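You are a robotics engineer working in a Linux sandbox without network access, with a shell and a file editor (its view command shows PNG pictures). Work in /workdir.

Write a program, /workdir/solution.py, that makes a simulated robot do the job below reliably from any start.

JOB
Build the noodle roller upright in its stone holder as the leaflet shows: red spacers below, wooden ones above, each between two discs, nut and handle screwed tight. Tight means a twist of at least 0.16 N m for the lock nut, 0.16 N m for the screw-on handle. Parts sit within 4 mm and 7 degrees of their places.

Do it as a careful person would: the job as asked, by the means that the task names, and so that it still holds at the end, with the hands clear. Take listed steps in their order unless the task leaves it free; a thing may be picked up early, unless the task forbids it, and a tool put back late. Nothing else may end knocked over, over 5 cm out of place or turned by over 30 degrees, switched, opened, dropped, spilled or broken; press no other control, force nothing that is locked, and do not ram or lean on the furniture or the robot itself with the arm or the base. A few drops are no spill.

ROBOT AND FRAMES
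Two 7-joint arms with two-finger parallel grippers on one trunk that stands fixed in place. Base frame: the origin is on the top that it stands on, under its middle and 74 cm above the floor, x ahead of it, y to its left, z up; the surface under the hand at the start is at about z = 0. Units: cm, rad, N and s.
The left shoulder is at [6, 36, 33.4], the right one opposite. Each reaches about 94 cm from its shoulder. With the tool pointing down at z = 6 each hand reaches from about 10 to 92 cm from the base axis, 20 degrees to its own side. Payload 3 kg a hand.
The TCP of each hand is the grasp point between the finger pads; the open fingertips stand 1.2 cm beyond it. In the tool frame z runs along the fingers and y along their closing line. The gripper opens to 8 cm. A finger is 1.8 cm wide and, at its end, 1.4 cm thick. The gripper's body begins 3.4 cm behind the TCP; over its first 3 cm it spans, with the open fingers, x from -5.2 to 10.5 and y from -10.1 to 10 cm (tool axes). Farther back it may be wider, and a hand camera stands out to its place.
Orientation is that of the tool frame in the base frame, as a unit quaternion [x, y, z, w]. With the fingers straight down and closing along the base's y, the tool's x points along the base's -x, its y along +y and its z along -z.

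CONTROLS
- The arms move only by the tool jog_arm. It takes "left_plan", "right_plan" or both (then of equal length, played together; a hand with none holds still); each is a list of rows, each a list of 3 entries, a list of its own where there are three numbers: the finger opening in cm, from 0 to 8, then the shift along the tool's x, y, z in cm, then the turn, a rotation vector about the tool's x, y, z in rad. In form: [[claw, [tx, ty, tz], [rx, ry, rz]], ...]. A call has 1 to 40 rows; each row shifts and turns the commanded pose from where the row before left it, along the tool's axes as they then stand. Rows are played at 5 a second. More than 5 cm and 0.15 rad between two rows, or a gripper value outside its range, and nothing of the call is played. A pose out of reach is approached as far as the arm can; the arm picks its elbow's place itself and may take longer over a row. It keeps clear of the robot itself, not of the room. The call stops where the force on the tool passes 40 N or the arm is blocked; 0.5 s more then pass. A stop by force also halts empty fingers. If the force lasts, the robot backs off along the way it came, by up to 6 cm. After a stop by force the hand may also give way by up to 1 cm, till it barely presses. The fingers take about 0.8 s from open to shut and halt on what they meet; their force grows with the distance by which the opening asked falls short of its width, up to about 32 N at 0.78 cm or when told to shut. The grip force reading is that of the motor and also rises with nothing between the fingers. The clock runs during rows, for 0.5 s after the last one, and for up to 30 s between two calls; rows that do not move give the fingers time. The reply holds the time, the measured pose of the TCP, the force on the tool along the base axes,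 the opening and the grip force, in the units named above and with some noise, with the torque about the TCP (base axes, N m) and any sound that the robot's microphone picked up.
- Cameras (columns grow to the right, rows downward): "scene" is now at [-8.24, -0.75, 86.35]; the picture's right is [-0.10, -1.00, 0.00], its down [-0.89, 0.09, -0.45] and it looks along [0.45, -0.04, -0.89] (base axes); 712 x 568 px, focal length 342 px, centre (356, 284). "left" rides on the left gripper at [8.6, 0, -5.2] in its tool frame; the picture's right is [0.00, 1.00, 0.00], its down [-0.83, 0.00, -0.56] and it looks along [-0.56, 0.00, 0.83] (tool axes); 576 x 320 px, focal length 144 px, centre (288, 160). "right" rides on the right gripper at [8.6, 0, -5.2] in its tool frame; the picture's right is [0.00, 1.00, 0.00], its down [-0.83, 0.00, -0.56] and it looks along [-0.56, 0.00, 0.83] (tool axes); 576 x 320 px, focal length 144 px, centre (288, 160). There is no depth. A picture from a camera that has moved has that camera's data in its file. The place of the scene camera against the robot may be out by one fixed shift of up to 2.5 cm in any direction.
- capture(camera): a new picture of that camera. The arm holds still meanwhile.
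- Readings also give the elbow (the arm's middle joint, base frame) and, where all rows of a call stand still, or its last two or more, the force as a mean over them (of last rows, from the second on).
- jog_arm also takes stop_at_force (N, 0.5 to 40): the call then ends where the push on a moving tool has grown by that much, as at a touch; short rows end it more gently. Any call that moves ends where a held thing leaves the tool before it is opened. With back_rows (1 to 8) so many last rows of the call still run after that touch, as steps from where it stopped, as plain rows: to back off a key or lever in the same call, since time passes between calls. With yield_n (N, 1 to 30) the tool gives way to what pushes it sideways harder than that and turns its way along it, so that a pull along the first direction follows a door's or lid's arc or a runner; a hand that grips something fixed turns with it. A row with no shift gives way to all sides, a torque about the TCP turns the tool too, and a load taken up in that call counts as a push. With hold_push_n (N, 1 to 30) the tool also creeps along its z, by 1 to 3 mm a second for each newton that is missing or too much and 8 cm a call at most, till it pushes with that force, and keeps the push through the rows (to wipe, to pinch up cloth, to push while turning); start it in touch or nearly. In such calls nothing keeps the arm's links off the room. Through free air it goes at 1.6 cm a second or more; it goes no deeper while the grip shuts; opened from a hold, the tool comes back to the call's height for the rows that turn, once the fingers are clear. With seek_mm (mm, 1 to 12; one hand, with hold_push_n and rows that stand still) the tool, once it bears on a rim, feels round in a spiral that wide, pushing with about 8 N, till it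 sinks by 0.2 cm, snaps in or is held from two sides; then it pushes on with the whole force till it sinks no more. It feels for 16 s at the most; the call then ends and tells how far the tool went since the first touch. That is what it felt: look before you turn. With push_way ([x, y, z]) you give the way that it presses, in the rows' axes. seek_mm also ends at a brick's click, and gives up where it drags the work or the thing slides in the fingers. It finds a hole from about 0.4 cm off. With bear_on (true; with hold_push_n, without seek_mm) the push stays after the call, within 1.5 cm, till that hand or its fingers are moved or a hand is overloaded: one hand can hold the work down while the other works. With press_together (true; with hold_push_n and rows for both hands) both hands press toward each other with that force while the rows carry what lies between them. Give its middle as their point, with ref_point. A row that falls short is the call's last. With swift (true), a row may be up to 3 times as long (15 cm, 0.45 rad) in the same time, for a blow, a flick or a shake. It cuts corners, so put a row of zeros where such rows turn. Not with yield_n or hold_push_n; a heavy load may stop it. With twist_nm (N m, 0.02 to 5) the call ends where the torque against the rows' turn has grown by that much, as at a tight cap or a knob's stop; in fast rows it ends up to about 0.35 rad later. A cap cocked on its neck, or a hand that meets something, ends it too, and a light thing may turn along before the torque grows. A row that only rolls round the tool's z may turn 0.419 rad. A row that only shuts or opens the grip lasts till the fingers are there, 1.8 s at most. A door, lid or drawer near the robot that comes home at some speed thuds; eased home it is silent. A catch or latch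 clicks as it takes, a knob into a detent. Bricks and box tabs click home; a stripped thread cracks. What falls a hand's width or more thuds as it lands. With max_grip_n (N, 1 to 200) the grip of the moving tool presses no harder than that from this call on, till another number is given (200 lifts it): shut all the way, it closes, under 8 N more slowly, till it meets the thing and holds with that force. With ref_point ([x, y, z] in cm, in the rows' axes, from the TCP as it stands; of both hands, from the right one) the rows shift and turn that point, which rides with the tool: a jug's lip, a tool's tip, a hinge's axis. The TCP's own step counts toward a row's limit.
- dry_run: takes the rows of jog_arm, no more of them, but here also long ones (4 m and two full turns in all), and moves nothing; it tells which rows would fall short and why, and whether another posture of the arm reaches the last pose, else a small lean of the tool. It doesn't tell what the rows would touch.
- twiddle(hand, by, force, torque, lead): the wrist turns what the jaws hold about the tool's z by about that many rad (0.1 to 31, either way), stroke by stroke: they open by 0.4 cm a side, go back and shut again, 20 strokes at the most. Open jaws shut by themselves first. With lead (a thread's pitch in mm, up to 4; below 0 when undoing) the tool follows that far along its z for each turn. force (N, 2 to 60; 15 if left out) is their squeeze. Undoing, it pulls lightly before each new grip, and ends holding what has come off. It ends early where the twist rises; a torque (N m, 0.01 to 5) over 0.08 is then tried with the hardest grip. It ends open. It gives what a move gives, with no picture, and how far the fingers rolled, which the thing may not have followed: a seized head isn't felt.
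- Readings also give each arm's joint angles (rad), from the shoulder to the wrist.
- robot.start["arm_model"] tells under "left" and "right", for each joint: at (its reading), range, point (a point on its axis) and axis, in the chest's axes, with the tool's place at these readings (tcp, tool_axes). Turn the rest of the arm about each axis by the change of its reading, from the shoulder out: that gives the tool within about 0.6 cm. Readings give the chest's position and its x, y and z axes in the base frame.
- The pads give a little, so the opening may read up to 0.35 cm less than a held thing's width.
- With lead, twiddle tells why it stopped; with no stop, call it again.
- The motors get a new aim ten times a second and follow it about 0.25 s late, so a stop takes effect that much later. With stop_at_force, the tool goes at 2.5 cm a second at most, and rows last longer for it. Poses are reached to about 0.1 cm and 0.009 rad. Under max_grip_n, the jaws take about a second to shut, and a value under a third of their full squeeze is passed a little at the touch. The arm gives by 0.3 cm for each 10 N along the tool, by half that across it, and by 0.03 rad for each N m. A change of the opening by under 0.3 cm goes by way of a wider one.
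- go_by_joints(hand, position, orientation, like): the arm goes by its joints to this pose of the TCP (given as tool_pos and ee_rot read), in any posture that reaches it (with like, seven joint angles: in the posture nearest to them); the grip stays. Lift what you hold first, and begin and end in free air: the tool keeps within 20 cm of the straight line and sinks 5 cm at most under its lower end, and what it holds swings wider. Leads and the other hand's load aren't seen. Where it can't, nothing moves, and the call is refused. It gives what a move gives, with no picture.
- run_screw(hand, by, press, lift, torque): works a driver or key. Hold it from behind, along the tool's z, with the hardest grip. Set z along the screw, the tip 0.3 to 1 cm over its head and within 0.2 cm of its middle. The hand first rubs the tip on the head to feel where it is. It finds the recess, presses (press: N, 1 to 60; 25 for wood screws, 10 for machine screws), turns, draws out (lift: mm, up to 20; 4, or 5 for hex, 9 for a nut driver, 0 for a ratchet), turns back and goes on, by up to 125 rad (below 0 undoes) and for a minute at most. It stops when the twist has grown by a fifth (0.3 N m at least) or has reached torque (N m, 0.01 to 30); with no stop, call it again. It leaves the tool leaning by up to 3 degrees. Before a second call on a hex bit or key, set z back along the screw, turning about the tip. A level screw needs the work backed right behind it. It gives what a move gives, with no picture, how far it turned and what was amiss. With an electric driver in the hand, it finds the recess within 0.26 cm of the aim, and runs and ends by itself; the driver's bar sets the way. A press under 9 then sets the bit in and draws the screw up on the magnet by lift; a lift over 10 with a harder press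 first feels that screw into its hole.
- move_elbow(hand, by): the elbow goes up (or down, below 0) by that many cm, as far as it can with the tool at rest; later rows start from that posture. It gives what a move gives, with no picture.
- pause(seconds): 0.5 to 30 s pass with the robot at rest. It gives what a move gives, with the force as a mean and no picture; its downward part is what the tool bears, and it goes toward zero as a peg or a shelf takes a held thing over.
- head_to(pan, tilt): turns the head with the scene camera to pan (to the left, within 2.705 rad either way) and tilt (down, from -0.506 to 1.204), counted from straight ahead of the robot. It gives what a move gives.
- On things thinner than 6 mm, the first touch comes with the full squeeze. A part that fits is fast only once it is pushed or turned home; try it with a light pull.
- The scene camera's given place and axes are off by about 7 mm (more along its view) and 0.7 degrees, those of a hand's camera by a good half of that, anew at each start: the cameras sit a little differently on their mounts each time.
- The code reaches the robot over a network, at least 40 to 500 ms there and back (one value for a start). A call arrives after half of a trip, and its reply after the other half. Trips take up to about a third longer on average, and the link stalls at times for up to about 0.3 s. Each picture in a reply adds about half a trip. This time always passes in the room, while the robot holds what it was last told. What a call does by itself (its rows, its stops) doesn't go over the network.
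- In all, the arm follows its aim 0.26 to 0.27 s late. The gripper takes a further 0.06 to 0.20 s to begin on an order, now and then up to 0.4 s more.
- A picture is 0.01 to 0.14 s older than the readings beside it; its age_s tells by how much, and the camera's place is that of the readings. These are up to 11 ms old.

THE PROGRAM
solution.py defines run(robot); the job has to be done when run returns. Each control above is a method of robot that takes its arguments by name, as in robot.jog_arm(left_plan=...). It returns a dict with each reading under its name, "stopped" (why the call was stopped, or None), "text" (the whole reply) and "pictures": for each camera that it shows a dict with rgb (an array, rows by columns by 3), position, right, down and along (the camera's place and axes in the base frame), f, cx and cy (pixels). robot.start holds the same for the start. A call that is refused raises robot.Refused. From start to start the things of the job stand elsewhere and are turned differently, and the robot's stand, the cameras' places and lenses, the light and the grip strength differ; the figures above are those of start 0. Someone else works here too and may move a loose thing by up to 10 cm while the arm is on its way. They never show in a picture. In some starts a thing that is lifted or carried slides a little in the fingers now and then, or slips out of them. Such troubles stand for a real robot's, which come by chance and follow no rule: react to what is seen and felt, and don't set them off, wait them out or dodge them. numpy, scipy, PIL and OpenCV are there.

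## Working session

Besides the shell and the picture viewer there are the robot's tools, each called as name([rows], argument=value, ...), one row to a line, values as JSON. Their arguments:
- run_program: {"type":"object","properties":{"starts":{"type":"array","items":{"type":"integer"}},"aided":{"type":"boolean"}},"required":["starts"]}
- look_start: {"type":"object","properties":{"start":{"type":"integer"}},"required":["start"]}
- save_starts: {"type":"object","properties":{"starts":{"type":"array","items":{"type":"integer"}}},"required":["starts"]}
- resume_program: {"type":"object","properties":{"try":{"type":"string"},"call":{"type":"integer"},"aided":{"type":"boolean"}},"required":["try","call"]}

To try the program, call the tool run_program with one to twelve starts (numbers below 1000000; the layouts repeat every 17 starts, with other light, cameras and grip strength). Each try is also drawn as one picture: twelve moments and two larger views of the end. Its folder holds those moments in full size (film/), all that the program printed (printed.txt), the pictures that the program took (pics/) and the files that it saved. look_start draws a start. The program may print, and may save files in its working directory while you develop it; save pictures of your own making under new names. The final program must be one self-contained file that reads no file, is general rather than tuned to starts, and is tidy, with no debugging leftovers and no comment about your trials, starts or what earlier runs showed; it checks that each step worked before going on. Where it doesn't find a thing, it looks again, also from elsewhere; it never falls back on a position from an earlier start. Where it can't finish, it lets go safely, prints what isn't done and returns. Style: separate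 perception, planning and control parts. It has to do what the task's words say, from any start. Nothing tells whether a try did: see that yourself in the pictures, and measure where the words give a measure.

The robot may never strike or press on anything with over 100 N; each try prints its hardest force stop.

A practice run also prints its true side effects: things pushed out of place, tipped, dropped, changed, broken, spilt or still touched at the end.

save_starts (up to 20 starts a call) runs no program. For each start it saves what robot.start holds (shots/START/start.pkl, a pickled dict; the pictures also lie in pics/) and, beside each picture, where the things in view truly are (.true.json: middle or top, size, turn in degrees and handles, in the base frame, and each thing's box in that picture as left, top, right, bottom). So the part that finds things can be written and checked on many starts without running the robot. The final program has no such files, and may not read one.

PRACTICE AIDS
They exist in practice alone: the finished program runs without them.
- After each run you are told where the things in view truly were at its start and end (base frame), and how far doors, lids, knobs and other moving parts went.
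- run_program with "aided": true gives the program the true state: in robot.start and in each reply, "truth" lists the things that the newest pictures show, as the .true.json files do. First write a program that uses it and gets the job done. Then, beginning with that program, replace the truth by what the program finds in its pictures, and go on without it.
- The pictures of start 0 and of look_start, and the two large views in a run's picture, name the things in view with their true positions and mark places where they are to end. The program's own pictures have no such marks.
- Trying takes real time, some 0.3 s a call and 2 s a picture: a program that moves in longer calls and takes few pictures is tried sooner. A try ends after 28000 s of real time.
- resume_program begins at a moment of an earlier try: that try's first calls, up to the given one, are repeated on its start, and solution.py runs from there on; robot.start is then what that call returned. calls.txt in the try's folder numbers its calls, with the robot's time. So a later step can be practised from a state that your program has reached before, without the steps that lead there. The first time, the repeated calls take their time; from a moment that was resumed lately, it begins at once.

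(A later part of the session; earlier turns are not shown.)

```bash
cd /workdir; sed -n 1,300p src/c_plan.py
```

```text
# ======================================================================================
# Planning
# ======================================================================================

# Balls that enclose the links, as (link, x, y, z, radius) from the shoulder with all joints at 0.
LINK_BALLS = np.array(
    [(0, -3, 0, -27, 10.0), (0, 0, 0, -20, 7.0), (1, 0, 0, -12, 6.3), (1, 0, 0, -5, 6.3)]
    + [(1, 0, y, 0, 6.3) for y in (-6.5, 0, 6.5)]
    + [(2, 0, 0, z, 6.3) for z in (8, 15)] + [(3, 1, 0, 22, 6.3)]
    + [(3, 8.25, y, 31.6, 6.3) for y in (-5, 0, 5)]
    + [(4, 3, 0, 38, 6.3), (4, 0, 0, 43, 6.2), (5, 0, 0, 49, 6.0)]
    + [(5, 0, s * y, z, r) for y, z, r in ((3, 55, 5), (7, 62, 4), (7, 70, 5.3)) for s in (-1, 1)]
    + [(6, 0, 0, 70, 5.4), (6, -8.8, 0, 66, 5.0), (6, -8.8, 0, 71, 5.0)]
    + [(7, -8.8, 0, 76, 4.9), (7, -8.8, 6, 77, 3.2)], float)
# Balls that enclose the gripper's body, its box and its camera, as (x, y, z, radius) in tool axes.
BODY_BALLS = np.array(
    [(0, y, -5.4, 2.25) for y in np.linspace(-8.2, 8.2, 9)]
    + [(0, y, -8.8, 2.9) for y in np.linspace(-7.6, 7.6, 5)]
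    + [(-3.5, 0, -6.0, 2.7), (-3.5, 0, -7.5, 2.7), (9.6, 0, -6.6, 2.8), (5.5, 0, -8.4, 1.8)], float)
# The same for one finger, with y counted from its pad.
FINGER_BALLS = np.array([(-0.35, 0.7, 0.5, 0.72), (0.35, 0.7, 0.5, 0.72), (-0.35, 0.75, -0.4, 0.75),
                         (0.35, 0.75, -0.4, 0.75), (0, 1.45, -1.4, 1.1), (0, 1.8, -2.6, 1.2)])
# The room's fixed walls as wedges: the window ahead and the tall panel behind the left shoulder.
WALLS = [(np.array([-EX]), np.array([-73.0])), (np.array([EX, -EY]), np.array([-9.0, -53.0]))]
FOOT_BERTH = 2.8            # the robot stops a hand this far from an arm's foot
FINGERTIP = 1.2             # beyond the TCP
NO_LOAD = np.zeros((0, 4))


def hand_balls(opening, load=NO_LOAD):
    """Balls of the gripper at this opening and of what it holds, in tool axes."""
    finger = FINGER_BALLS + (0, opening / 2, 0, 0)
    return np.vstack([BODY_BALLS, finger, finger * (1, -1, 1, 1), load])


class Kinematics:
    """One arm as a chain of turning joints; every method works on many postures at once."""

    def __init__(self, start, side):
        model = start["arm_model"][side]
        chest, axes = np.array(start["chest position"]), np.array(start["chest axes"]).T
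        self.low, self.high = np.array(model["range"]).T
        self._set_chain(np.array(model["point"]) @ axes.T + chest, unit(np.array(model["axis"]) @ axes.T),
                        axes @ model["tcp"] + chest, axes @ np.array(model["tool_axes"]).T)
        tcp, tool_axes, points, joint_axes, _ = self.forward(-np.array([model["at"]]))
        self._set_chain(points[0], joint_axes[0], tcp[0], tool_axes[0])
        self.shoulder = self.points[0]

    def _set_chain(self, points, axes, tcp, tool_axes):
        self.points, self.axes, self.tcp = points, axes, tcp
        self.tool_axes = Rotation.from_matrix(tool_axes).as_matrix()
        self.cross = np.array([np.cross(np.eye(3), axis) for axis in axes])

    def forward(self, q):
        """TCP, tool axes, joint points, joint axes and each link's motion."""
        R, t = np.tile(np.eye(3), (len(q), 1, 1)), np.zeros((len(q), 3))
        points, axes, links = [], [], [(R, t)]
        for angle, point, axis, K in zip(q.T[:, :, None, None], self.points, self.axes, self.cross):
            points.append(R @ point + t)
            axes.append(R @ axis)
            R = R @ (np.eye(3) + np.sin(angle) * K + (1 - np.cos(angle)) * (K @ K))
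            t = points[-1] - R @ point
            links.append((R, t))
        return R @ self.tcp + t, R @ self.tool_axes, np.stack(points, 1), np.stack(axes, 1), links

    def pose(self, q):
        p, R = self.forward(np.array([q]))[:2]
        return Pose(p[0], R[0])

    def solve(self, p, R, q, steps=36):
        """Postures near the seeds `q` that reach the poses, eased away from the joints' ends."""
        q = np.array(q, float)
        for step in range(steps):
            tcp, tool_axes, points, axes, _ = self.forward(q)
            error = np.hstack([(p - tcp) / 30, turn_vector(R @ tool_axes.transpose(0, 2, 1))])
            Jt = np.concatenate([np.cross(axes, tcp[:, None] - points) / 30, axes], 2)
            J = Jt.transpose(0, 2, 1)
            ease = np.maximum(self.low + 0.45 - q, 0) - np.maximum(q - self.high + 0.45, 0)
            ease = ease[..., None] * (0.6 if step < steps - 6 else 0.0)
            move = (ease + Jt @ np.linalg.solve(J @ Jt + 4e-4 * np.eye(6), error[..., None] - J @ ease))[..., 0]
            move *= np.minimum(1, 0.5 / np.abs(move).max(1, keepdims=True).clip(1e-9))
            q = np.clip(q + move, self.low + 0.02, self.high - 0.02)
        return q, np.linalg.norm(error, axis=1) < 1.5e-3

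    def slack(self, q):
        return np.minimum(q - self.low, self.high - q).min(-1)

    def balls(self, q, hand):
        """Centres (postures, balls, 3) and radii of the links' balls followed by the hand's."""
        tcp, tool_axes, _, _, links = self.forward(q)
        centres = [links[int(link)][0] @ (self.shoulder + (x, y, z)) + links[int(link)][1]
                   for link, x, y, z, _ in LINK_BALLS]
        of_hand = hand[:, :3] @ tool_axes.transpose(0, 2, 1) + tcp[:, None]
        return np.concatenate([np.stack(centres, 1), of_hand], 1), np.r_[LINK_BALLS[:, 4], hand[:, 3]]


def ball_gap(centres, radii, other_centres, other_radii):
    """Smallest gap between two sets of balls, for each posture."""
    squared = ((centres ** 2).sum(-1)[..., None] + (other_centres ** 2).sum(-1)[..., None, :]
               - 2 * centres @ np.swapaxes(other_centres, -1, -2))
    return (np.sqrt(squared.clip(0)) - radii[:, None] - other_radii).min((-1, -2))


@dataclass
class Room:
    """What a hand must keep off: rods (end, end, radius), drums (centre, radius, top) and wedges."""
    rods: list = field(default_factory=list)
    drums: list = field(default_factory=list)
    wedges: list = field(default_factory=list)

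    def distance(self, points):
        """Distance to the nearest thing, the table left out."""
        gap = rod_distance(points, self.rods)
        for measures in self.drums:
            gap = np.minimum(gap, drum_distance(points, *measures))
        for normals, offsets in self.wedges + WALLS:
            gap = np.minimum(gap, (points @ normals.T - offsets).max(-1))
        return gap

    def hand_gap(self, poses, hand):
        """Clearance of the hand alone in each pose; only the fingertips may come near the table."""
        centres = np.array([pose.to_base(hand[:, :3]) for pose in poses])
        above = (centres[..., 2] - hand[:, 3])[:, :len(BODY_BALLS)]
        gap = np.minimum(self.distance(centres), trunk_distance(centres, FOOT_BERTH)) - hand[:, 3]
        return np.minimum(gap.min(1), above.min(1))


def room_of(layout, skip=None, roller=True):
    """The room as the layout has it, if wished without the roller in its holder or for fingers that take
    the part `skip`. While nothing is known, all below the leaflet's ridge is kept off."""
    if layout.holder is None:
        return Room(wedges=[(np.array([UP, -EX]), np.array([LEAFLET_HEIGHT + 1, -35.0]))])
    room = Room(drums=[(layout.holder.centre, HOLDER.radius, HOLDER.length)] * roller, wedges=[layout.leaflet])
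    for thing in layout.others(skip) + layout.pegs:
        if thing.upright:
            top = thing.ring(thing.kind.length / 2, thing.kind.radius)[:, 2].max()
            room.drums.append((thing.centre, thing.kind.radius, top))
        else:
            room.rods += thing.rods()
    if skip and skip.kind is not DISC:
        room.drums += [(peg.centre, BOARD_MARGIN, BOARD_HEIGHT) for peg in layout.pegs]
    if roller and layout.tip is not None:
        room.drums += [(layout.tip, DISC.radius, min(layout.stack_top(), SEATS[NUT])),
                       (layout.tip, NUT.radius, max(layout.stack_top(), TIP_HEIGHT))]
    return room


@dataclass
class Move:
    """A pose to travel to, the poses that are then reached by jogging, and what speaks against them."""
    entry: Pose
    way: list = field(default_factory=list)
    cost: float = 0.0
    thing: Thing = None       # for a grasp, what it takes

    @property
    def goal(self):
        return self.way[-1] if self.way else self.entry


class Planner:
    """Postures and joint paths of one arm that keep clear of the room and of the robot itself."""
    LINK_MARGIN, BATCH = 1.0, 300

    def __init__(self, kinematics, room, hand, other_arm, random):
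        self.kin, self.room, self.hand, self.other_arm, self.random = kinematics, room, hand, other_arm, random

    def gaps(self, q, links_only=False):
        """Clearance of each posture from the room and from the robot."""
        centres, radii = self.kin.balls(q, self.hand)
        link = np.r_[LINK_BALLS[:, 0], np.full(len(self.hand), 8)]
        moving = link >= 2
        padded = (radii + self.LINK_MARGIN * (link < 8))[moving]
        from_room = np.minimum(self.room.distance(centres[:, moving]), centres[:, moving, 2]) - padded
        from_post = (post_distance(centres[:, moving]) - radii[moving]).min(1) + 1.0
        pairs = ((link >= 6, link <= 2, -1.0), (link == 5, link <= 1, -0.5), (link == 8, link == 5, 4.0))
        from_robot = np.min([ball_gap(centres[:, a], radii[a], centres[:, b], radii[b]) + more for a, b, more in pairs]
                            + [ball_gap(centres[:, moving], radii[moving], *self.other_arm), from_post], 0)
        return from_room[:, (link[moving] < 8) | (not links_only)].min(1), from_robot

    def postures(self, poses, near, tries=24):
        """Postures that reach the poses with the elbow up, and for each the number of its pose."""
        seeds = self.random.uniform(self.kin.low, self.kin.high, (len(poses), tries, 7))
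        p = np.repeat([pose.p for pose in poses], tries, 0)
        R = np.repeat([pose.R for pose in poses], tries, 0)
        bearing = np.arctan2(*(p - self.kin.shoulder).T[1::-1]).reshape(-1, tries) * self.kin.axes[0, 2]
        seeds[..., 0] = bearing + self.random.normal(0, 0.6, bearing.shape)
        seeds[..., 1:4] = self.random.normal((0.3, 0, 2.3), (0.4, 0.6, 0.4), bearing.shape + (3,))
        seeds[:, 0] = near
        q, reached = self.kin.solve(p, R, seeds.reshape(-1, 7))
        reached &= self.kin.forward(q)[2][:, 3, 2] > self.kin.shoulder[2] - 2
        return q[reached], np.repeat(np.arange(len(poses)), tries)[reached]

    def ranked(self, moves, now, wrist=None):
        """(move, posture at its entry), the best of each batch first; `wrist` is a wished angle of the last joint."""
        moves = sorted(moves, key=lambda move: move.cost + self.random.uniform(0, 1.5))
        for first in range(0, min(len(moves), 4 * self.BATCH), self.BATCH):
            yield from self._ranked(moves[first:first + self.BATCH], now, wrist)[:8]

    def _ranked(self, moves, now, wrist):
        q, k = self.postures([move.entry for move in moves], now, int(np.clip(1500 / len(moves), 8, 40)))
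        if not len(q):
            return []
        from_room, from_robot = self.gaps(q)
        ends, reached, links, slack = q, np.ones(len(q), bool), from_room, self.kin.slack(q)
        for stage in range(len(moves[0].way)):
            goals, before = [moves[i].way[stage] for i in k], ends
            ends, there = self.kin.solve(np.array([goal.p for goal in goals]), np.array([goal.R for goal in goals]), ends, 12)
            reached &= there & (np.abs(ends - before).max(1) < 0.8)
            links, from_robot = np.minimum((links, from_robot), self.gaps(ends, links_only=True))
            slack = np.minimum(slack, self.kin.slack(ends))
        elbow_in = (1 - self.kin.forward(q)[2][:, 3, 1] / self.kin.shoulder[1]).clip(0)
        merit = (np.minimum(from_room, links + 2).clip(None, 4) / 4 + from_robot.clip(None, 7) / 4
                 + 4 * slack.clip(None, 0.4) - 0.12 * np.linalg.norm(q - now, axis=1) - 1.5 * elbow_in
                 - [moves[i].cost for i in k])
        if wrist is not None:
            merit -= np.abs(q[:, 6] - wrist)
        usable = reached & (from_room > 0.8) & (links > -0.5) & (from_robot > 1.5) & (slack > 0.06)
        order = [i for i in np.argsort(-merit) if usable[i]]
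        fresh = [i for n, i in enumerate(order[:80])
                 if not any(k[j] == k[i] and np.abs(q[j] - q[i]).max() < 0.6 for j in order[:n])]
        return [(moves[k[i]], q[i]) for i in fresh]

    def _line(self, a, b):
        return np.linspace(a, b, int(np.abs(b - a).max() / 0.045) + 2)

    def _spare(self, q, ends, berth):
        """Clearance beyond what a path needs: `berth` in the open, less near its two ends."""
        from_room, from_robot = self.gaps(q)
        away = np.linalg.norm(self.kin.forward(q)[0][:, None] - ends[0], axis=-1)
        need = np.minimum(berth, (ends[1] - 0.3 + 0.3 * (away - 3).clip(0)).min(1))
        return np.minimum(from_room - need, from_robot - min(2.5, ends[2].min() - 0.4))

    def _free(self, a, b, ends, berth):
        line = self._line(a, b)
        return all(self._spare(part, ends, berth).min() >= 0 for part in (line[2::5], line) if len(part))

    def _vias(self, a, b, ends, berth, count=110):
        """Clear postures scattered round the way from a to b, the shortest detours first."""
        share = self.random.choice([0.0, 0.25, 0.5, 0.75, 1.0], count)[:, None]
        seeds = a + share * (b - a) + self.random.normal(0, 0.12, (count, 7))
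        p, R = self.kin.forward(seeds)[:2]
        lifted, _ = self.kin.solve(p + self.random.normal((0, 0, 10), (6, 6, 8), (count, 3)), R, seeds, 8)
        scattered = np.clip(seeds + self.random.normal(0, 0.4, (count, 7)), self.kin.low + 0.1, self.kin.high - 0.1)
        vias = np.vstack([lifted, scattered])
        vias = vias[(self._spare(vias, ends, berth) > 0.5) & (self.kin.slack(vias) > 0.08)]
        by_joints = np.linalg.norm(vias[:, None] - (a, b), axis=-1).sum(1)
        by_hand = np.linalg.norm(self.kin.forward(vias)[0][:, None] - ends[0], axis=-1).sum(1)
        return vias[np.argsort(by_joints + 0.05 * by_hand)]

    def path(self, a, b, berth):
        """Postures after `a`, ending with `b`, joined by clear straight lines; None if none is found."""
        ends = (self.kin.forward(np.array([a, b]))[0], *self.gaps(np.array([a, b])))
        if self._free(a, b, ends, berth):
            return self._hops(a, b)
        from_a, to_b = [], []
        for via in self._vias(a, b, ends, berth)[:70]:
            first, second = self._free(a, via, ends, berth), self._free(via, b, ends, berth)
            if first and second:
                return self._hops(a, via) + self._hops(via, b)
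            pairs = [(via, other) for other in to_b[:4] if first] + [(other, via) for other in from_a[:4] if second]
            for one, two in pairs:
                if self._free(one, two, ends, berth):
                    return self._hops(a, one) + self._hops(one, two) + self._hops(two, b)
            from_a += [via] * first
            to_b += [via] * second
        return None

    def _hops(self, a, b):
        """Cuts a joint line into pieces whose TCP stays as near to straight as go_by_joints asks."""
        tcp = self.kin.forward(self._line(a, b))[0]
        chord = tcp[-1] - tcp[0]
        along = np.clip((tcp - tcp[0]) @ chord / max(chord @ chord, 1e-6), 0, 1)
        bow = np.linalg.norm(tcp - tcp[0] - along[:, None] * chord, axis=1).max()
        if bow < 15 and tcp[:, 2].min() > min(tcp[0, 2], tcp[-1, 2]) - 3.5:
            return [b]
        return self._hops(a, (a + b) / 2) + self._hops((a + b) / 2, b)


YAWS = np.arange(24) * np.pi / 12
LEANS = np.arange(-4, 5) * 0.16
HOVER = 7.0
LOOK_HEIGHT = 3.0                         # of a held part's foot over the tip
DIP, LET_GO, WAY_OUT = 0.21, 0.6, 5.5     # of a hand that sets a part down on the stack
CAMERA, GAZE = np.array([8.6, 0, -5.2]), unit([-0.47, 0, 0.88])     # in tool axes
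BALANCED = (-1.5, -2.6, 0.0, 1.0)         # places along the spindle at which it does not swing in the fingers
ANYWHERE = (4.0, 6.5, 9.0, 0.0, -3.6)
OPENINGS = {DISC: 6.8, SPINDLE: 3.5}
RESTS = {"left": ((42, 36, 33), -1.92), "right": ((42, -46, 33), 1.75)}


def opening_for(kind):
    return OPENINGS.get(kind, 4.8)


def load_of(held):
    """Balls round a held thing, in tool axes."""
    if held.kind is DISC:
        return np.array([(*point, 0.6) for point in (held.centre, *held.ring(0, 2.0, 10))])
    return np.array([(*point, radius) for start, end, radius in held.rods()
```

```bash
cd /workdir; sed -n 300,540p src/c_plan.py; cat src/d_act.py
```

```text
    return np.array([(*point, radius) for start, end, radius in held.rods()
                     for point in np.linspace(start, end, int(np.linalg.norm(end - start) / 1.5) + 2)])


def rest_moves(side):
    """Poses out of the other arm's way from which the camera overlooks the table."""
    place, yaw = RESTS[side]
    poses = [(Pose(place + rise * UP, pointing_down(yaw + swing)), 4 * abs(swing) + 0.1 * rise)
             for swing in (0, -0.3, 0.3) for rise in (0, 5, 12)]
    return [Move(pose, cost=cost) for pose, cost in poses]


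def view_moves(target, yaw, distance, room, lean=0.0):
    """Poses from which the camera sees a point from about that far, looking toward about `yaw`."""
    moves = []
    for swing in (0, -0.4, 0.4):
        R = pointing_down(yaw + swing, lean)
        for farther in (0, 4, 10, 22):
            for shift in (0 * EX, -5 * EX, 5 * EX, 6 * EY, -6 * EY):
                pose = Pose(target + shift - R @ (CAMERA + (distance + farther) * GAZE), R)
                moves.append(Move(pose, cost=abs(swing) + 0.1 * farther + 0.12 * np.linalg.norm(shift)))
    gaps = room.hand_gap([move.goal for move in moves], hand_balls(8.0))
    return [move for move, gap in zip(moves, gaps) if gap > 4.5]


def grasp_pose(thing, yaw, lean, offset=0.0, aside=0.0):
    """The pose that grips a thing at `offset` along it, `aside` from the pads' middle. The fingertips
    stay just clear of the table, except at a disc, which is so thin that they have to go right down."""
    R, leaning = pointing_down(yaw, lean), 0.5 * abs(np.sin(lean))
    point = thing.centre + offset * thing.axis + aside * heading(yaw) + (leaning if thing.upright else 0.2) * UP
    lowest = FINGERTIP + leaning + (-0.3 if thing.kind is DISC else 0.2)
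    return Pose(np.r_[point[:2], max(point[2], lowest)], R)


def yaw_along(thing):
    """The yaw at which the camera looks along a thing toward its foot."""
    return np.arctan2(-thing.axis[1], -thing.axis[0])


def grips_along(thing, offsets):
    return [(grasp_pose(thing, yaw_along(thing), lean, offset), 3 * abs(lean) + 0.2 * rank)
            for rank, offset in enumerate(offsets) for lean in LEANS[2:-2]]


def lifting_grips(thing):
    """The poses from above in which a loose thing can be carried to its place, each with its cost.
    A hand that takes a lying part leans toward its upper end, so that it still points down when the part stands."""
    yaw, offset = yaw_along(thing), {DISC: 0.5, HANDLE: 2.0}.get(thing.kind, 0.0)
    if thing.kind is SPINDLE:
        return grips_along(thing, BALANCED)
    if not thing.upright:
        yaws = [yaw] if thing.kind is HANDLE else [yaw, yaw + np.pi]
        return [(grasp_pose(thing, angle, lean, offset), 3 * abs(lean - 0.4)) for angle in yaws for lean in LEANS[5:]]
    if thing.level:
        yaws = [(angle, 0.0) for angle in YAWS]
    else:       # askew: the fingers have to meet its level diameter
        yaws = [(yaw + flip + swing, 8 * abs(swing)) for flip in (0, np.pi) for swing in (0, -0.15, 0.15, -0.3, 0.3)]
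    return [(grasp_pose(thing, angle, lean, offset), cost + 5 * abs(lean)) for angle, cost in yaws for lean in LEANS]


def rough_grips(thing):
    """The poses in which a lying thing is held just well enough to be moved aside, each with its cost."""
    if thing.kind in (SPINDLE, HANDLE):
        return grips_along(thing, ANYWHERE if thing.kind is SPINDLE else (0.0, 2.5, -2.0))
    return [(grasp_pose(thing, yaw, lean, aside=aside), 2 * abs(lean) + abs(aside))
            for yaw in YAWS for lean in LEANS[::2] for aside in (0, -0.6, 0.6)]


def seat_gap(layout, spindle, pose):
    """How far a hand that takes the spindle in this pose will be from the holder when it is in."""
    floor = np.r_[layout.holder.centre[:2], BORE_FLOOR]
    seated = upright_moves(spindle.carried(pose.inverse()), floor, 0.0, 0.0)[0].goal
    return Room(drums=[(floor, HOLDER.radius, HOLDER.length)]).hand_gap([seated], hand_balls(1.0))[0]


def grasp_moves(layout, things, grips=lifting_grips):
    """Ways to take one of some loose things."""
    moves, whole_room = [], room_of(layout)
    for thing in things:
        room, hand = room_of(layout, thing), hand_balls(opening_for(thing.kind))
        poses, costs = zip(*grips(thing))
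        gaps = np.min([room.hand_gap([pose.moved(rise * UP) for pose in poses], hand) for rise in (0, 2, 4)], 0)
        if grips is lifting_grips and thing.kind is SPINDLE:
            gaps = np.minimum(gaps, [seat_gap(layout, thing, pose) for pose in poses])
        if grips is lifting_grips and not thing.upright:
            gaps -= 0.6                 # it could be moved aside instead
        for rise, least, extra in ((HOVER, 3.0, 0.0), (2 * HOVER, 1.5, 0.6), (HOVER, 0.5, 2.0)):
            aloft = whole_room.hand_gap([pose.moved(rise * UP) for pose in poses], hand)
            moves += [Move(pose.moved(rise * UP), [pose], cost + extra + 3 * max(1.2 - gap, 0), thing)
                      for pose, cost, gap, above in zip(poses, costs, gaps, aloft) if gap > -0.1 and above > least]
    return moves


def pulling_moves(layout, spindle):
    """Ways to draw the lying spindle over the table to where there is room to lift it."""
    room, balls, shares, places = room_of(layout, spindle), load_of(spindle), np.linspace(0, 1, 7), []
    for shift in (length * heading(yaw) for length in (3, 6, 9, 13) for yaw in YAWS[::2]):
        swept, there = balls[:, :3] + shares[:, None, None] * shift, spindle.at(spindle.centre + shift)
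        gaps = (np.minimum(room.distance(swept), trunk_distance(swept, 1.0)) - balls[:, 3]).min(1)
        if gaps.min() > min(gaps[0] - 0.1, 2.0) and swept[-1, :, 0].min() > 8:
            then = replace(layout, loose=layout.others(spindle) + [there])
            costs = sorted(move.cost for move in grasp_moves(then, [there]))
            places += [(np.mean(costs[:4]) + 0.08 * np.linalg.norm(shift), shift)] if costs else []
    grasps, hand = grasp_moves(layout, [spindle], rough_grips), hand_balls(opening_for(SPINDLE))
    return [replace(move, way=[move.goal, move.goal.moved(shift)], cost=move.cost + cost)
            for cost, shift in sorted(places, key=lambda place: place[0])[:6] for move in grasps
            if room.hand_gap([move.goal.moved(share * shift) for share in shares[1:]], hand).min() > 0.5]


def clearing_moves(layout, kind):
    """Ways to get hold of a lying part of this kind in order to move it out of a tight place."""
    lying = [thing for thing in layout.parts(kind) if not thing.upright]
    return pulling_moves(layout, *lying) if lying and kind is SPINDLE else grasp_moves(layout, lying, rough_grips)


def upright_axes(held):
    """Tool axes, all round, with which a held thing stands upright."""
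    R = pointing_down(0.0)
    return [turn(yaw * UP) @ turn_onto(R @ held.axis, UP) @ R for yaw in YAWS]


def upright_moves(held, foot, rise, sink):
    """Poses that hold a thing upright with its foot `rise` above a point, to be lowered to `sink` below it."""
    poses = [Pose(foot - R @ held.foot, R) for R in upright_axes(held)]
    return [Move(pose.moved((rise + more) * UP), [pose.moved(-sink * UP)], 0.3 * more)
            for pose in poses for more in (0, 3)]


def looking_shift(held):
    """The least shift, in tool axes, of a hand over the tip that lets its camera see past the held part."""
    way, balls = np.cross(EY, held.axis), np.vstack([BODY_BALLS[:-2], load_of(held)])

    def hidden(shift):
        marks = [held.foot - shift * way - depth * held.axis for depth in (LOOK_HEIGHT, LOOK_HEIGHT + 3)]
        return (rod_distance(balls[:, :3], [(CAMERA, mark, 1.0) for mark in marks]) < balls[:, 3]).any()

    return min(np.arange(-18, 18.1, 0.5), key=lambda shift: (hidden(shift), abs(shift))) * way


def threading_moves(held, tip, depth):
    """Ways to look at the tip past a held part and then to bring the part down over it by `depth`."""
    aside = looking_shift(held)
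    return [Move(move.entry.moved(move.entry.R @ aside), [move.entry, move.goal], move.cost)
            for move in upright_moves(held, tip, LOOK_HEIGHT + 0.2, depth)]


def free_spots(layout, held):
    """Where a held part's middle can come to rest, as (place, cost): on the emptiest stretch
    of the table, or for a disc rather on a bare peg."""
    height = held.kind.length / 2 if held.upright else held.kind.radius
    spots = np.mgrid[18:48:3.0, -15:36:3.0, 0:1].reshape(3, -1).T
    spots = spots[rod_distance(spots, [rod for peg in layout.pegs for rod in peg.rods()]) > 10]
    spots = spots[np.argsort(-np.minimum(room_of(layout).distance(spots), trunk_distance(spots, 4.0)))[:20]]
    rods = [rod for thing in layout.loose for rod in thing.rods()]
    pegs = [peg for peg in layout.pegs if held.kind is DISC and rod_distance(peg.centre, rods) > DISC.radius]
    return [(np.r_[peg.centre[:2], PEG_HEIGHT], 0.0) for peg in pegs] + [(spot + height * UP, 6.0) for spot in spots]


def setting_moves(layout, held, taken_at):
    """Ways to put a held part down, as it stood or lay, on a free spot near where it was taken."""
    axes = upright_axes(held) if held.upright else [turn(yaw * UP) @ taken_at.R for yaw in YAWS]
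    poses = [(Pose(spot - R @ held.centre, R), cost) for spot, cost in free_spots(layout, held) for R in axes[::2]]
    moves = [Move(pose.moved(HOVER * UP), [pose], cost + 0.03 * pose.apart(taken_at)) for pose, cost in poses]
    return clear_moves(moves, room_of(layout), hand_balls(opening_for(held.kind)), 0.0)


def offering_moves(held):
    """Poses in which the left hand holds out a part, its axis level, to the right hand."""
    moves = []
    for bearing in -np.pi / 2 + np.array([0, -0.3, 0.3]):
        R = pointing_sideways(bearing, 0.0) @ turn(np.pi / 4 * UP)
        R = turn_onto(R @ held.axis, -R[:, 2]) @ R
        moves += [Move(Pose((x, 0, 46) - R @ held.centre, R), cost=abs(bearing + np.pi / 2)) for x in (38, 46)]
    return moves


def accepting_moves(part, giver):
    """Poses from which a hand goes straight on to take a part by its far end, across the giver's fingers."""
    across = unit(np.cross(giver.R[:, 1], part.axis))
    axes = [np.array([np.cross(side * across, part.axis), side * across, part.axis]).T for side in (1, -1)]
    return [Move(Pose(part.centre - 1.5 * HOVER * part.axis, R)) for R in axes]


def squared(held, lying):
    """A part, in tool axes, as the closing pads set it; of a lying one, the end toward the camera is to be the top."""
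    axis = unit(held.axis * (1, 0, 1))
    return Thing(held.kind, held.centre * (1, 0, 1), -axis if lying and axis[0] < 0 else axis)


def pinch_of(held):
    """The middle of the stretch along which the pads press on a held part, in tool axes."""
    line = held.centre + np.linspace(-0.5, 0.5, 11)[:, None] * held.kind.length * held.axis
    on_pads = line[np.abs(line[:, 2] - 0.15) < FINGERTIP - 0.15]
    return on_pads.mean(0) if len(on_pads) else held.centre


def swing_poses(pose, centre, stages):
    """Poses that swing a hand round the part it holds on the spindle until it lies nearly level."""
    angle = np.pi / 2 - DIP - np.arctan2(pose.R[2, 0], -pose.R[2, 2])
    return [pose.turned(share * angle * pose.R[:, 1], centre) for share in np.linspace(0, 1, stages + 1)[1:]]


def lowering_moves(layout, held, moves):
    """Adds to the moves that put a part over the tip the swing, the way down to its seat and the way out."""
    longer = []
    for move in moves:
        centre = move.goal.to_base(held.centre)
        swing = swing_poses(move.goal, centre, 5)
        drop = centre[2] - layout.stack_top() - held.kind.length / 2 - LET_GO
        down = [swing[-1].moved(-share * drop * UP) for share in (0.33, 0.67, 1.0)]
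        out = down[-1].moved(-WAY_OUT * unit(down[-1].R[:, 2] * (1, 1, 0)) + 0.5 * WAY_OUT * UP)
        longer.append(Move(move.entry, move.way + swing + down + [out], move.cost))
    around, hand = room_of(layout, roller=False), hand_balls(opening_for(held.kind))
    gaps = [around.hand_gap(move.way[-5:], hand).min() for move in longer]
    return [Move(move.entry, move.way, move.cost + max(3 - gap, 0)) for move, gap in zip(longer, gaps) if gap > 0.3]


def clear_moves(moves, room, hand, least):
    """The moves at whose goals the hand keeps off the room, the tight ones made dearer."""
    gaps = room.hand_gap([move.goal for move in moves], hand)
    return [Move(move.entry, move.way, move.cost + max(least + 2.5 - gap, 0))
            for move, gap in zip(moves, gaps) if gap > least]


def steadying_moves(layout):
    """Ways to take the standing spindle's grip between the holder and the first disc."""
    moves = []
    for bearing in np.radians(np.arange(-10, 141, 10)):
        R = pointing_sideways(bearing, np.radians(15))
        pose = Pose(np.r_[layout.tip[:2], 7.1] - 0.85 * R[:, 2], R)
        moves += [Move(pose.moved(-back * heading(bearing)), [pose], 0.8 * abs(bearing - 1.5) + 0.1 * back) for back in (6, 9)]
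    return clear_moves(moves, room_of(layout, roller=False), hand_balls(5.0), -0.5)


# ======================================================================================
# Control
# ======================================================================================

STILL, MOST_ROWS = [0.0, 0.0, 0.0], 40
LIGHT_GRIP, FULL_GRIP = 8.0, 200.0
SHUT = 0.45                 # fingers closer than this hold nothing


class Setback(Exception):
    """A step has gone wrong and may be tried again."""


class Rig:
    """The robot, its latest readings and its two arms."""

    def __init__(self, robot):
        self.robot, self.readings = robot, robot.start
        self.left, self.right = self.arms = [Arm(self, side) for side in SIDES]

    def call(self, control, **arguments):
        self.readings = getattr(self.robot, control)(**arguments)
        return self.readings["stopped"]

    def look(self, camera, mount):
        shot = self.robot.capture(camera=camera)["pictures"][camera]
        balls = [arm.balls(hand_balls(arm.width)) for arm in self.arms]
        return Picture(shot, mount, [np.concatenate(part) for part in zip(*balls)])


class Arm:
    """One arm. `aim` is the pose last commanded; `held` is the thing in its fingers, in tool axes."""

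    def __init__(self, rig, side):
        self.rig, self.side, self.kin = rig, side, Kinematics(rig.robot.start, side)
        self.aim, self.claw, self.held, self.mount = self.pose, 8.0, None, np.zeros(6)
        self.random = np.random.default_rng(0)

    def read(self, name):
        return np.array(self.rig.readings[f"{self.side}_{name}"], float)

    @property
    def pose(self):
        return Pose(self.read("tool_pos"), Rotation.from_quat(self.read("ee_rot")).as_matrix())

    @property
    def joints(self):
        return self.read("joint angles")

    @property
    def width(self):
        return float(self.read("grip_width"))

    @property
    def other(self):
        return self.rig.right if self is self.rig.left else self.rig.left

    def hand(self):
        return hand_balls(self.width, load_of(self.held) if self.held else NO_LOAD)

    def balls(self, hand):
        centres, radii = self.kin.balls(self.joints[None], hand)
        return centres[0], radii

    def look(self):
        return self.rig.look(self.side, self.mount)

    def jog(self, rows, **options):
        """Plays rows; tells whether the call was stopped or fell short."""
        stopped = self.rig.call("jog_arm", **{f"{self.side}_plan": rows}, **options)
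        for _, shift, spin in rows:
            self.aim = Pose(self.aim.to_base(shift), self.aim.R @ turn(spin))
        return self.cut_short(stopped)

    def cut_short(self, stopped):
        """Takes stock after a move; tells whether it ended before its aim."""
        short = bool(stopped) or self.pose.apart(self.aim) > 0.9
        if short:
            self.aim = self.pose
        if self.held and self.width < SHUT:
            kind, self.held = self.held.kind, None
            raise Setback(f"the {kind.name} has slipped from the fingers")
        return short

    def check_width(self, kind):
        if abs(self.width - 2 * kind.radius + 0.12) > 0.3 + 0.12 * kind.radius:
            raise Setback(f"the fingers do not hold the {kind.name} by its width")

    def rows_through(self, poses, step, rate):
        """Rows from the aim through the poses, none longer than `step` or turning more than `rate`."""
        rows = []
        for start, goal in zip([self.aim, *poses], poses):
            shift, spin = goal.p - start.p, turn_vector(start.R.T @ goal.R)
            count = int(max(1, np.ceil(np.linalg.norm(shift) / step), np.ceil(np.linalg.norm(spin) / rate)))
            rows += [[self.claw, (shift @ start.R @ turn(spin * k / count) / count).tolist(), (spin / count).tolist()]
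                     for k in range(count)]
        return rows

    def follow(self, poses, step=3.0, rate=0.14, **options):
        """Jogs through the poses; tells whether it was stopped."""
        rows = self.rows_through(poses, step, rate) + [[self.claw, STILL, STILL]]
        return any(self.jog(rows[k:k + MOST_ROWS], **options) for k in range(0, len(rows), MOST_ROWS))

    def can_follow(self, poses):
        reply = self.rig.robot.dry_run(**{f"{self.side}_plan": self.rows_through(poses, 50.0, 1.0)})
        return "fall short" not in reply["text"]

    def line(self, goal, step=3.0, **options):
        return self.follow([goal], step, **options)

    def shift(self, vector, step=3.0, **options):
        return self.line(self.aim.moved(vector), step, **options)

    def feel(self, vector, force=5.0):
        """Goes slowly and stops at a touch; tells whether there was one."""
        return self.shift(vector, 0.45, stop_at_force=force)

    def settle(self, point, target, tolerance=0.06):
        """Nudges the tool until a point of it, in tool axes, is at the target."""
        for _ in range(3):
            error = target - self.pose.to_base(point)
            if np.linalg.norm(error) < tolerance:
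                return
            if self.shift(error):
                raise Setback("the hand was stopped")

    def grip(self, opening, rows=2, force=FULL_GRIP):
        self.claw = opening
        self.jog([[opening, STILL, STILL]] * rows, max_grip_n=force)

    def release(self, opening):
        self.held = None
        self.grip(opening, 3)

    def roll(self, angle, advance=0.0, rate=0.3, still=0, **options):
        """Turns about the tool's z while going along it; tells whether the call was cut short."""
        count = int(np.ceil(abs(angle) / rate))
        rows = [[self.claw, [0.0, 0.0, advance / count], [0.0, 0.0, angle / count]]] * count
        return self.jog(rows + [[self.claw, STILL, STILL]] * still, **options)

    def hop(self, posture, pose):
        """Goes along a planned joint line; tells whether it got there. Close to things, where
        go_by_joints refuses, it goes in halves and jogs along the short pieces."""
        try:
            stopped = self.rig.call("go_by_joints", hand=self.side, position=pose.p.tolist(), like=posture.tolist(),
                                    orientation=Rotation.from_matrix(pose.R).as_quat().tolist())
        except self.rig.robot.Refused:
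            line = np.linspace(self.joints, posture, 5)
            if np.abs(posture - line[0]).max() > 0.8:
                return self.hop(line[2], self.kin.pose(line[2])) and self.hop(posture, pose)
            return not self.follow([self.kin.pose(q) for q in line[1:-1]] + [pose])
        self.aim = pose
        if self.cut_short(stopped):
            raise Setback(f"the {self.side} arm was stopped on its way")
        return True

    def travel(self, moves, room, wrist=None):
        """Goes to the entry of the best move that can be reached, and returns that move; else None."""
        planner = Planner(self.kin, room, self.hand(), self.other.balls(self.other.hand()), self.random)
        for move, posture in planner.ranked(moves, self.joints, wrist):
            if self.pose.apart(move.entry) > 0.3 or np.abs(posture - self.joints).max() > 0.5:
                path = planner.path(self.joints, posture, 5.0) or planner.path(self.joints, posture, 2.5)
                if not path or not all(self.hop(q, move.entry if q is path[-1] else self.kin.pose(q)) for q in path):
                    continue
            if not move.way or self.can_follow(move.way):
                return move
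        return None

    def reach(self, moves, room, purpose, wrist=None):
        move = self.travel(moves, room, wrist)
        if move is None:
            raise Setback(f"the {self.side} arm finds no way to {purpose}")
        return move
```

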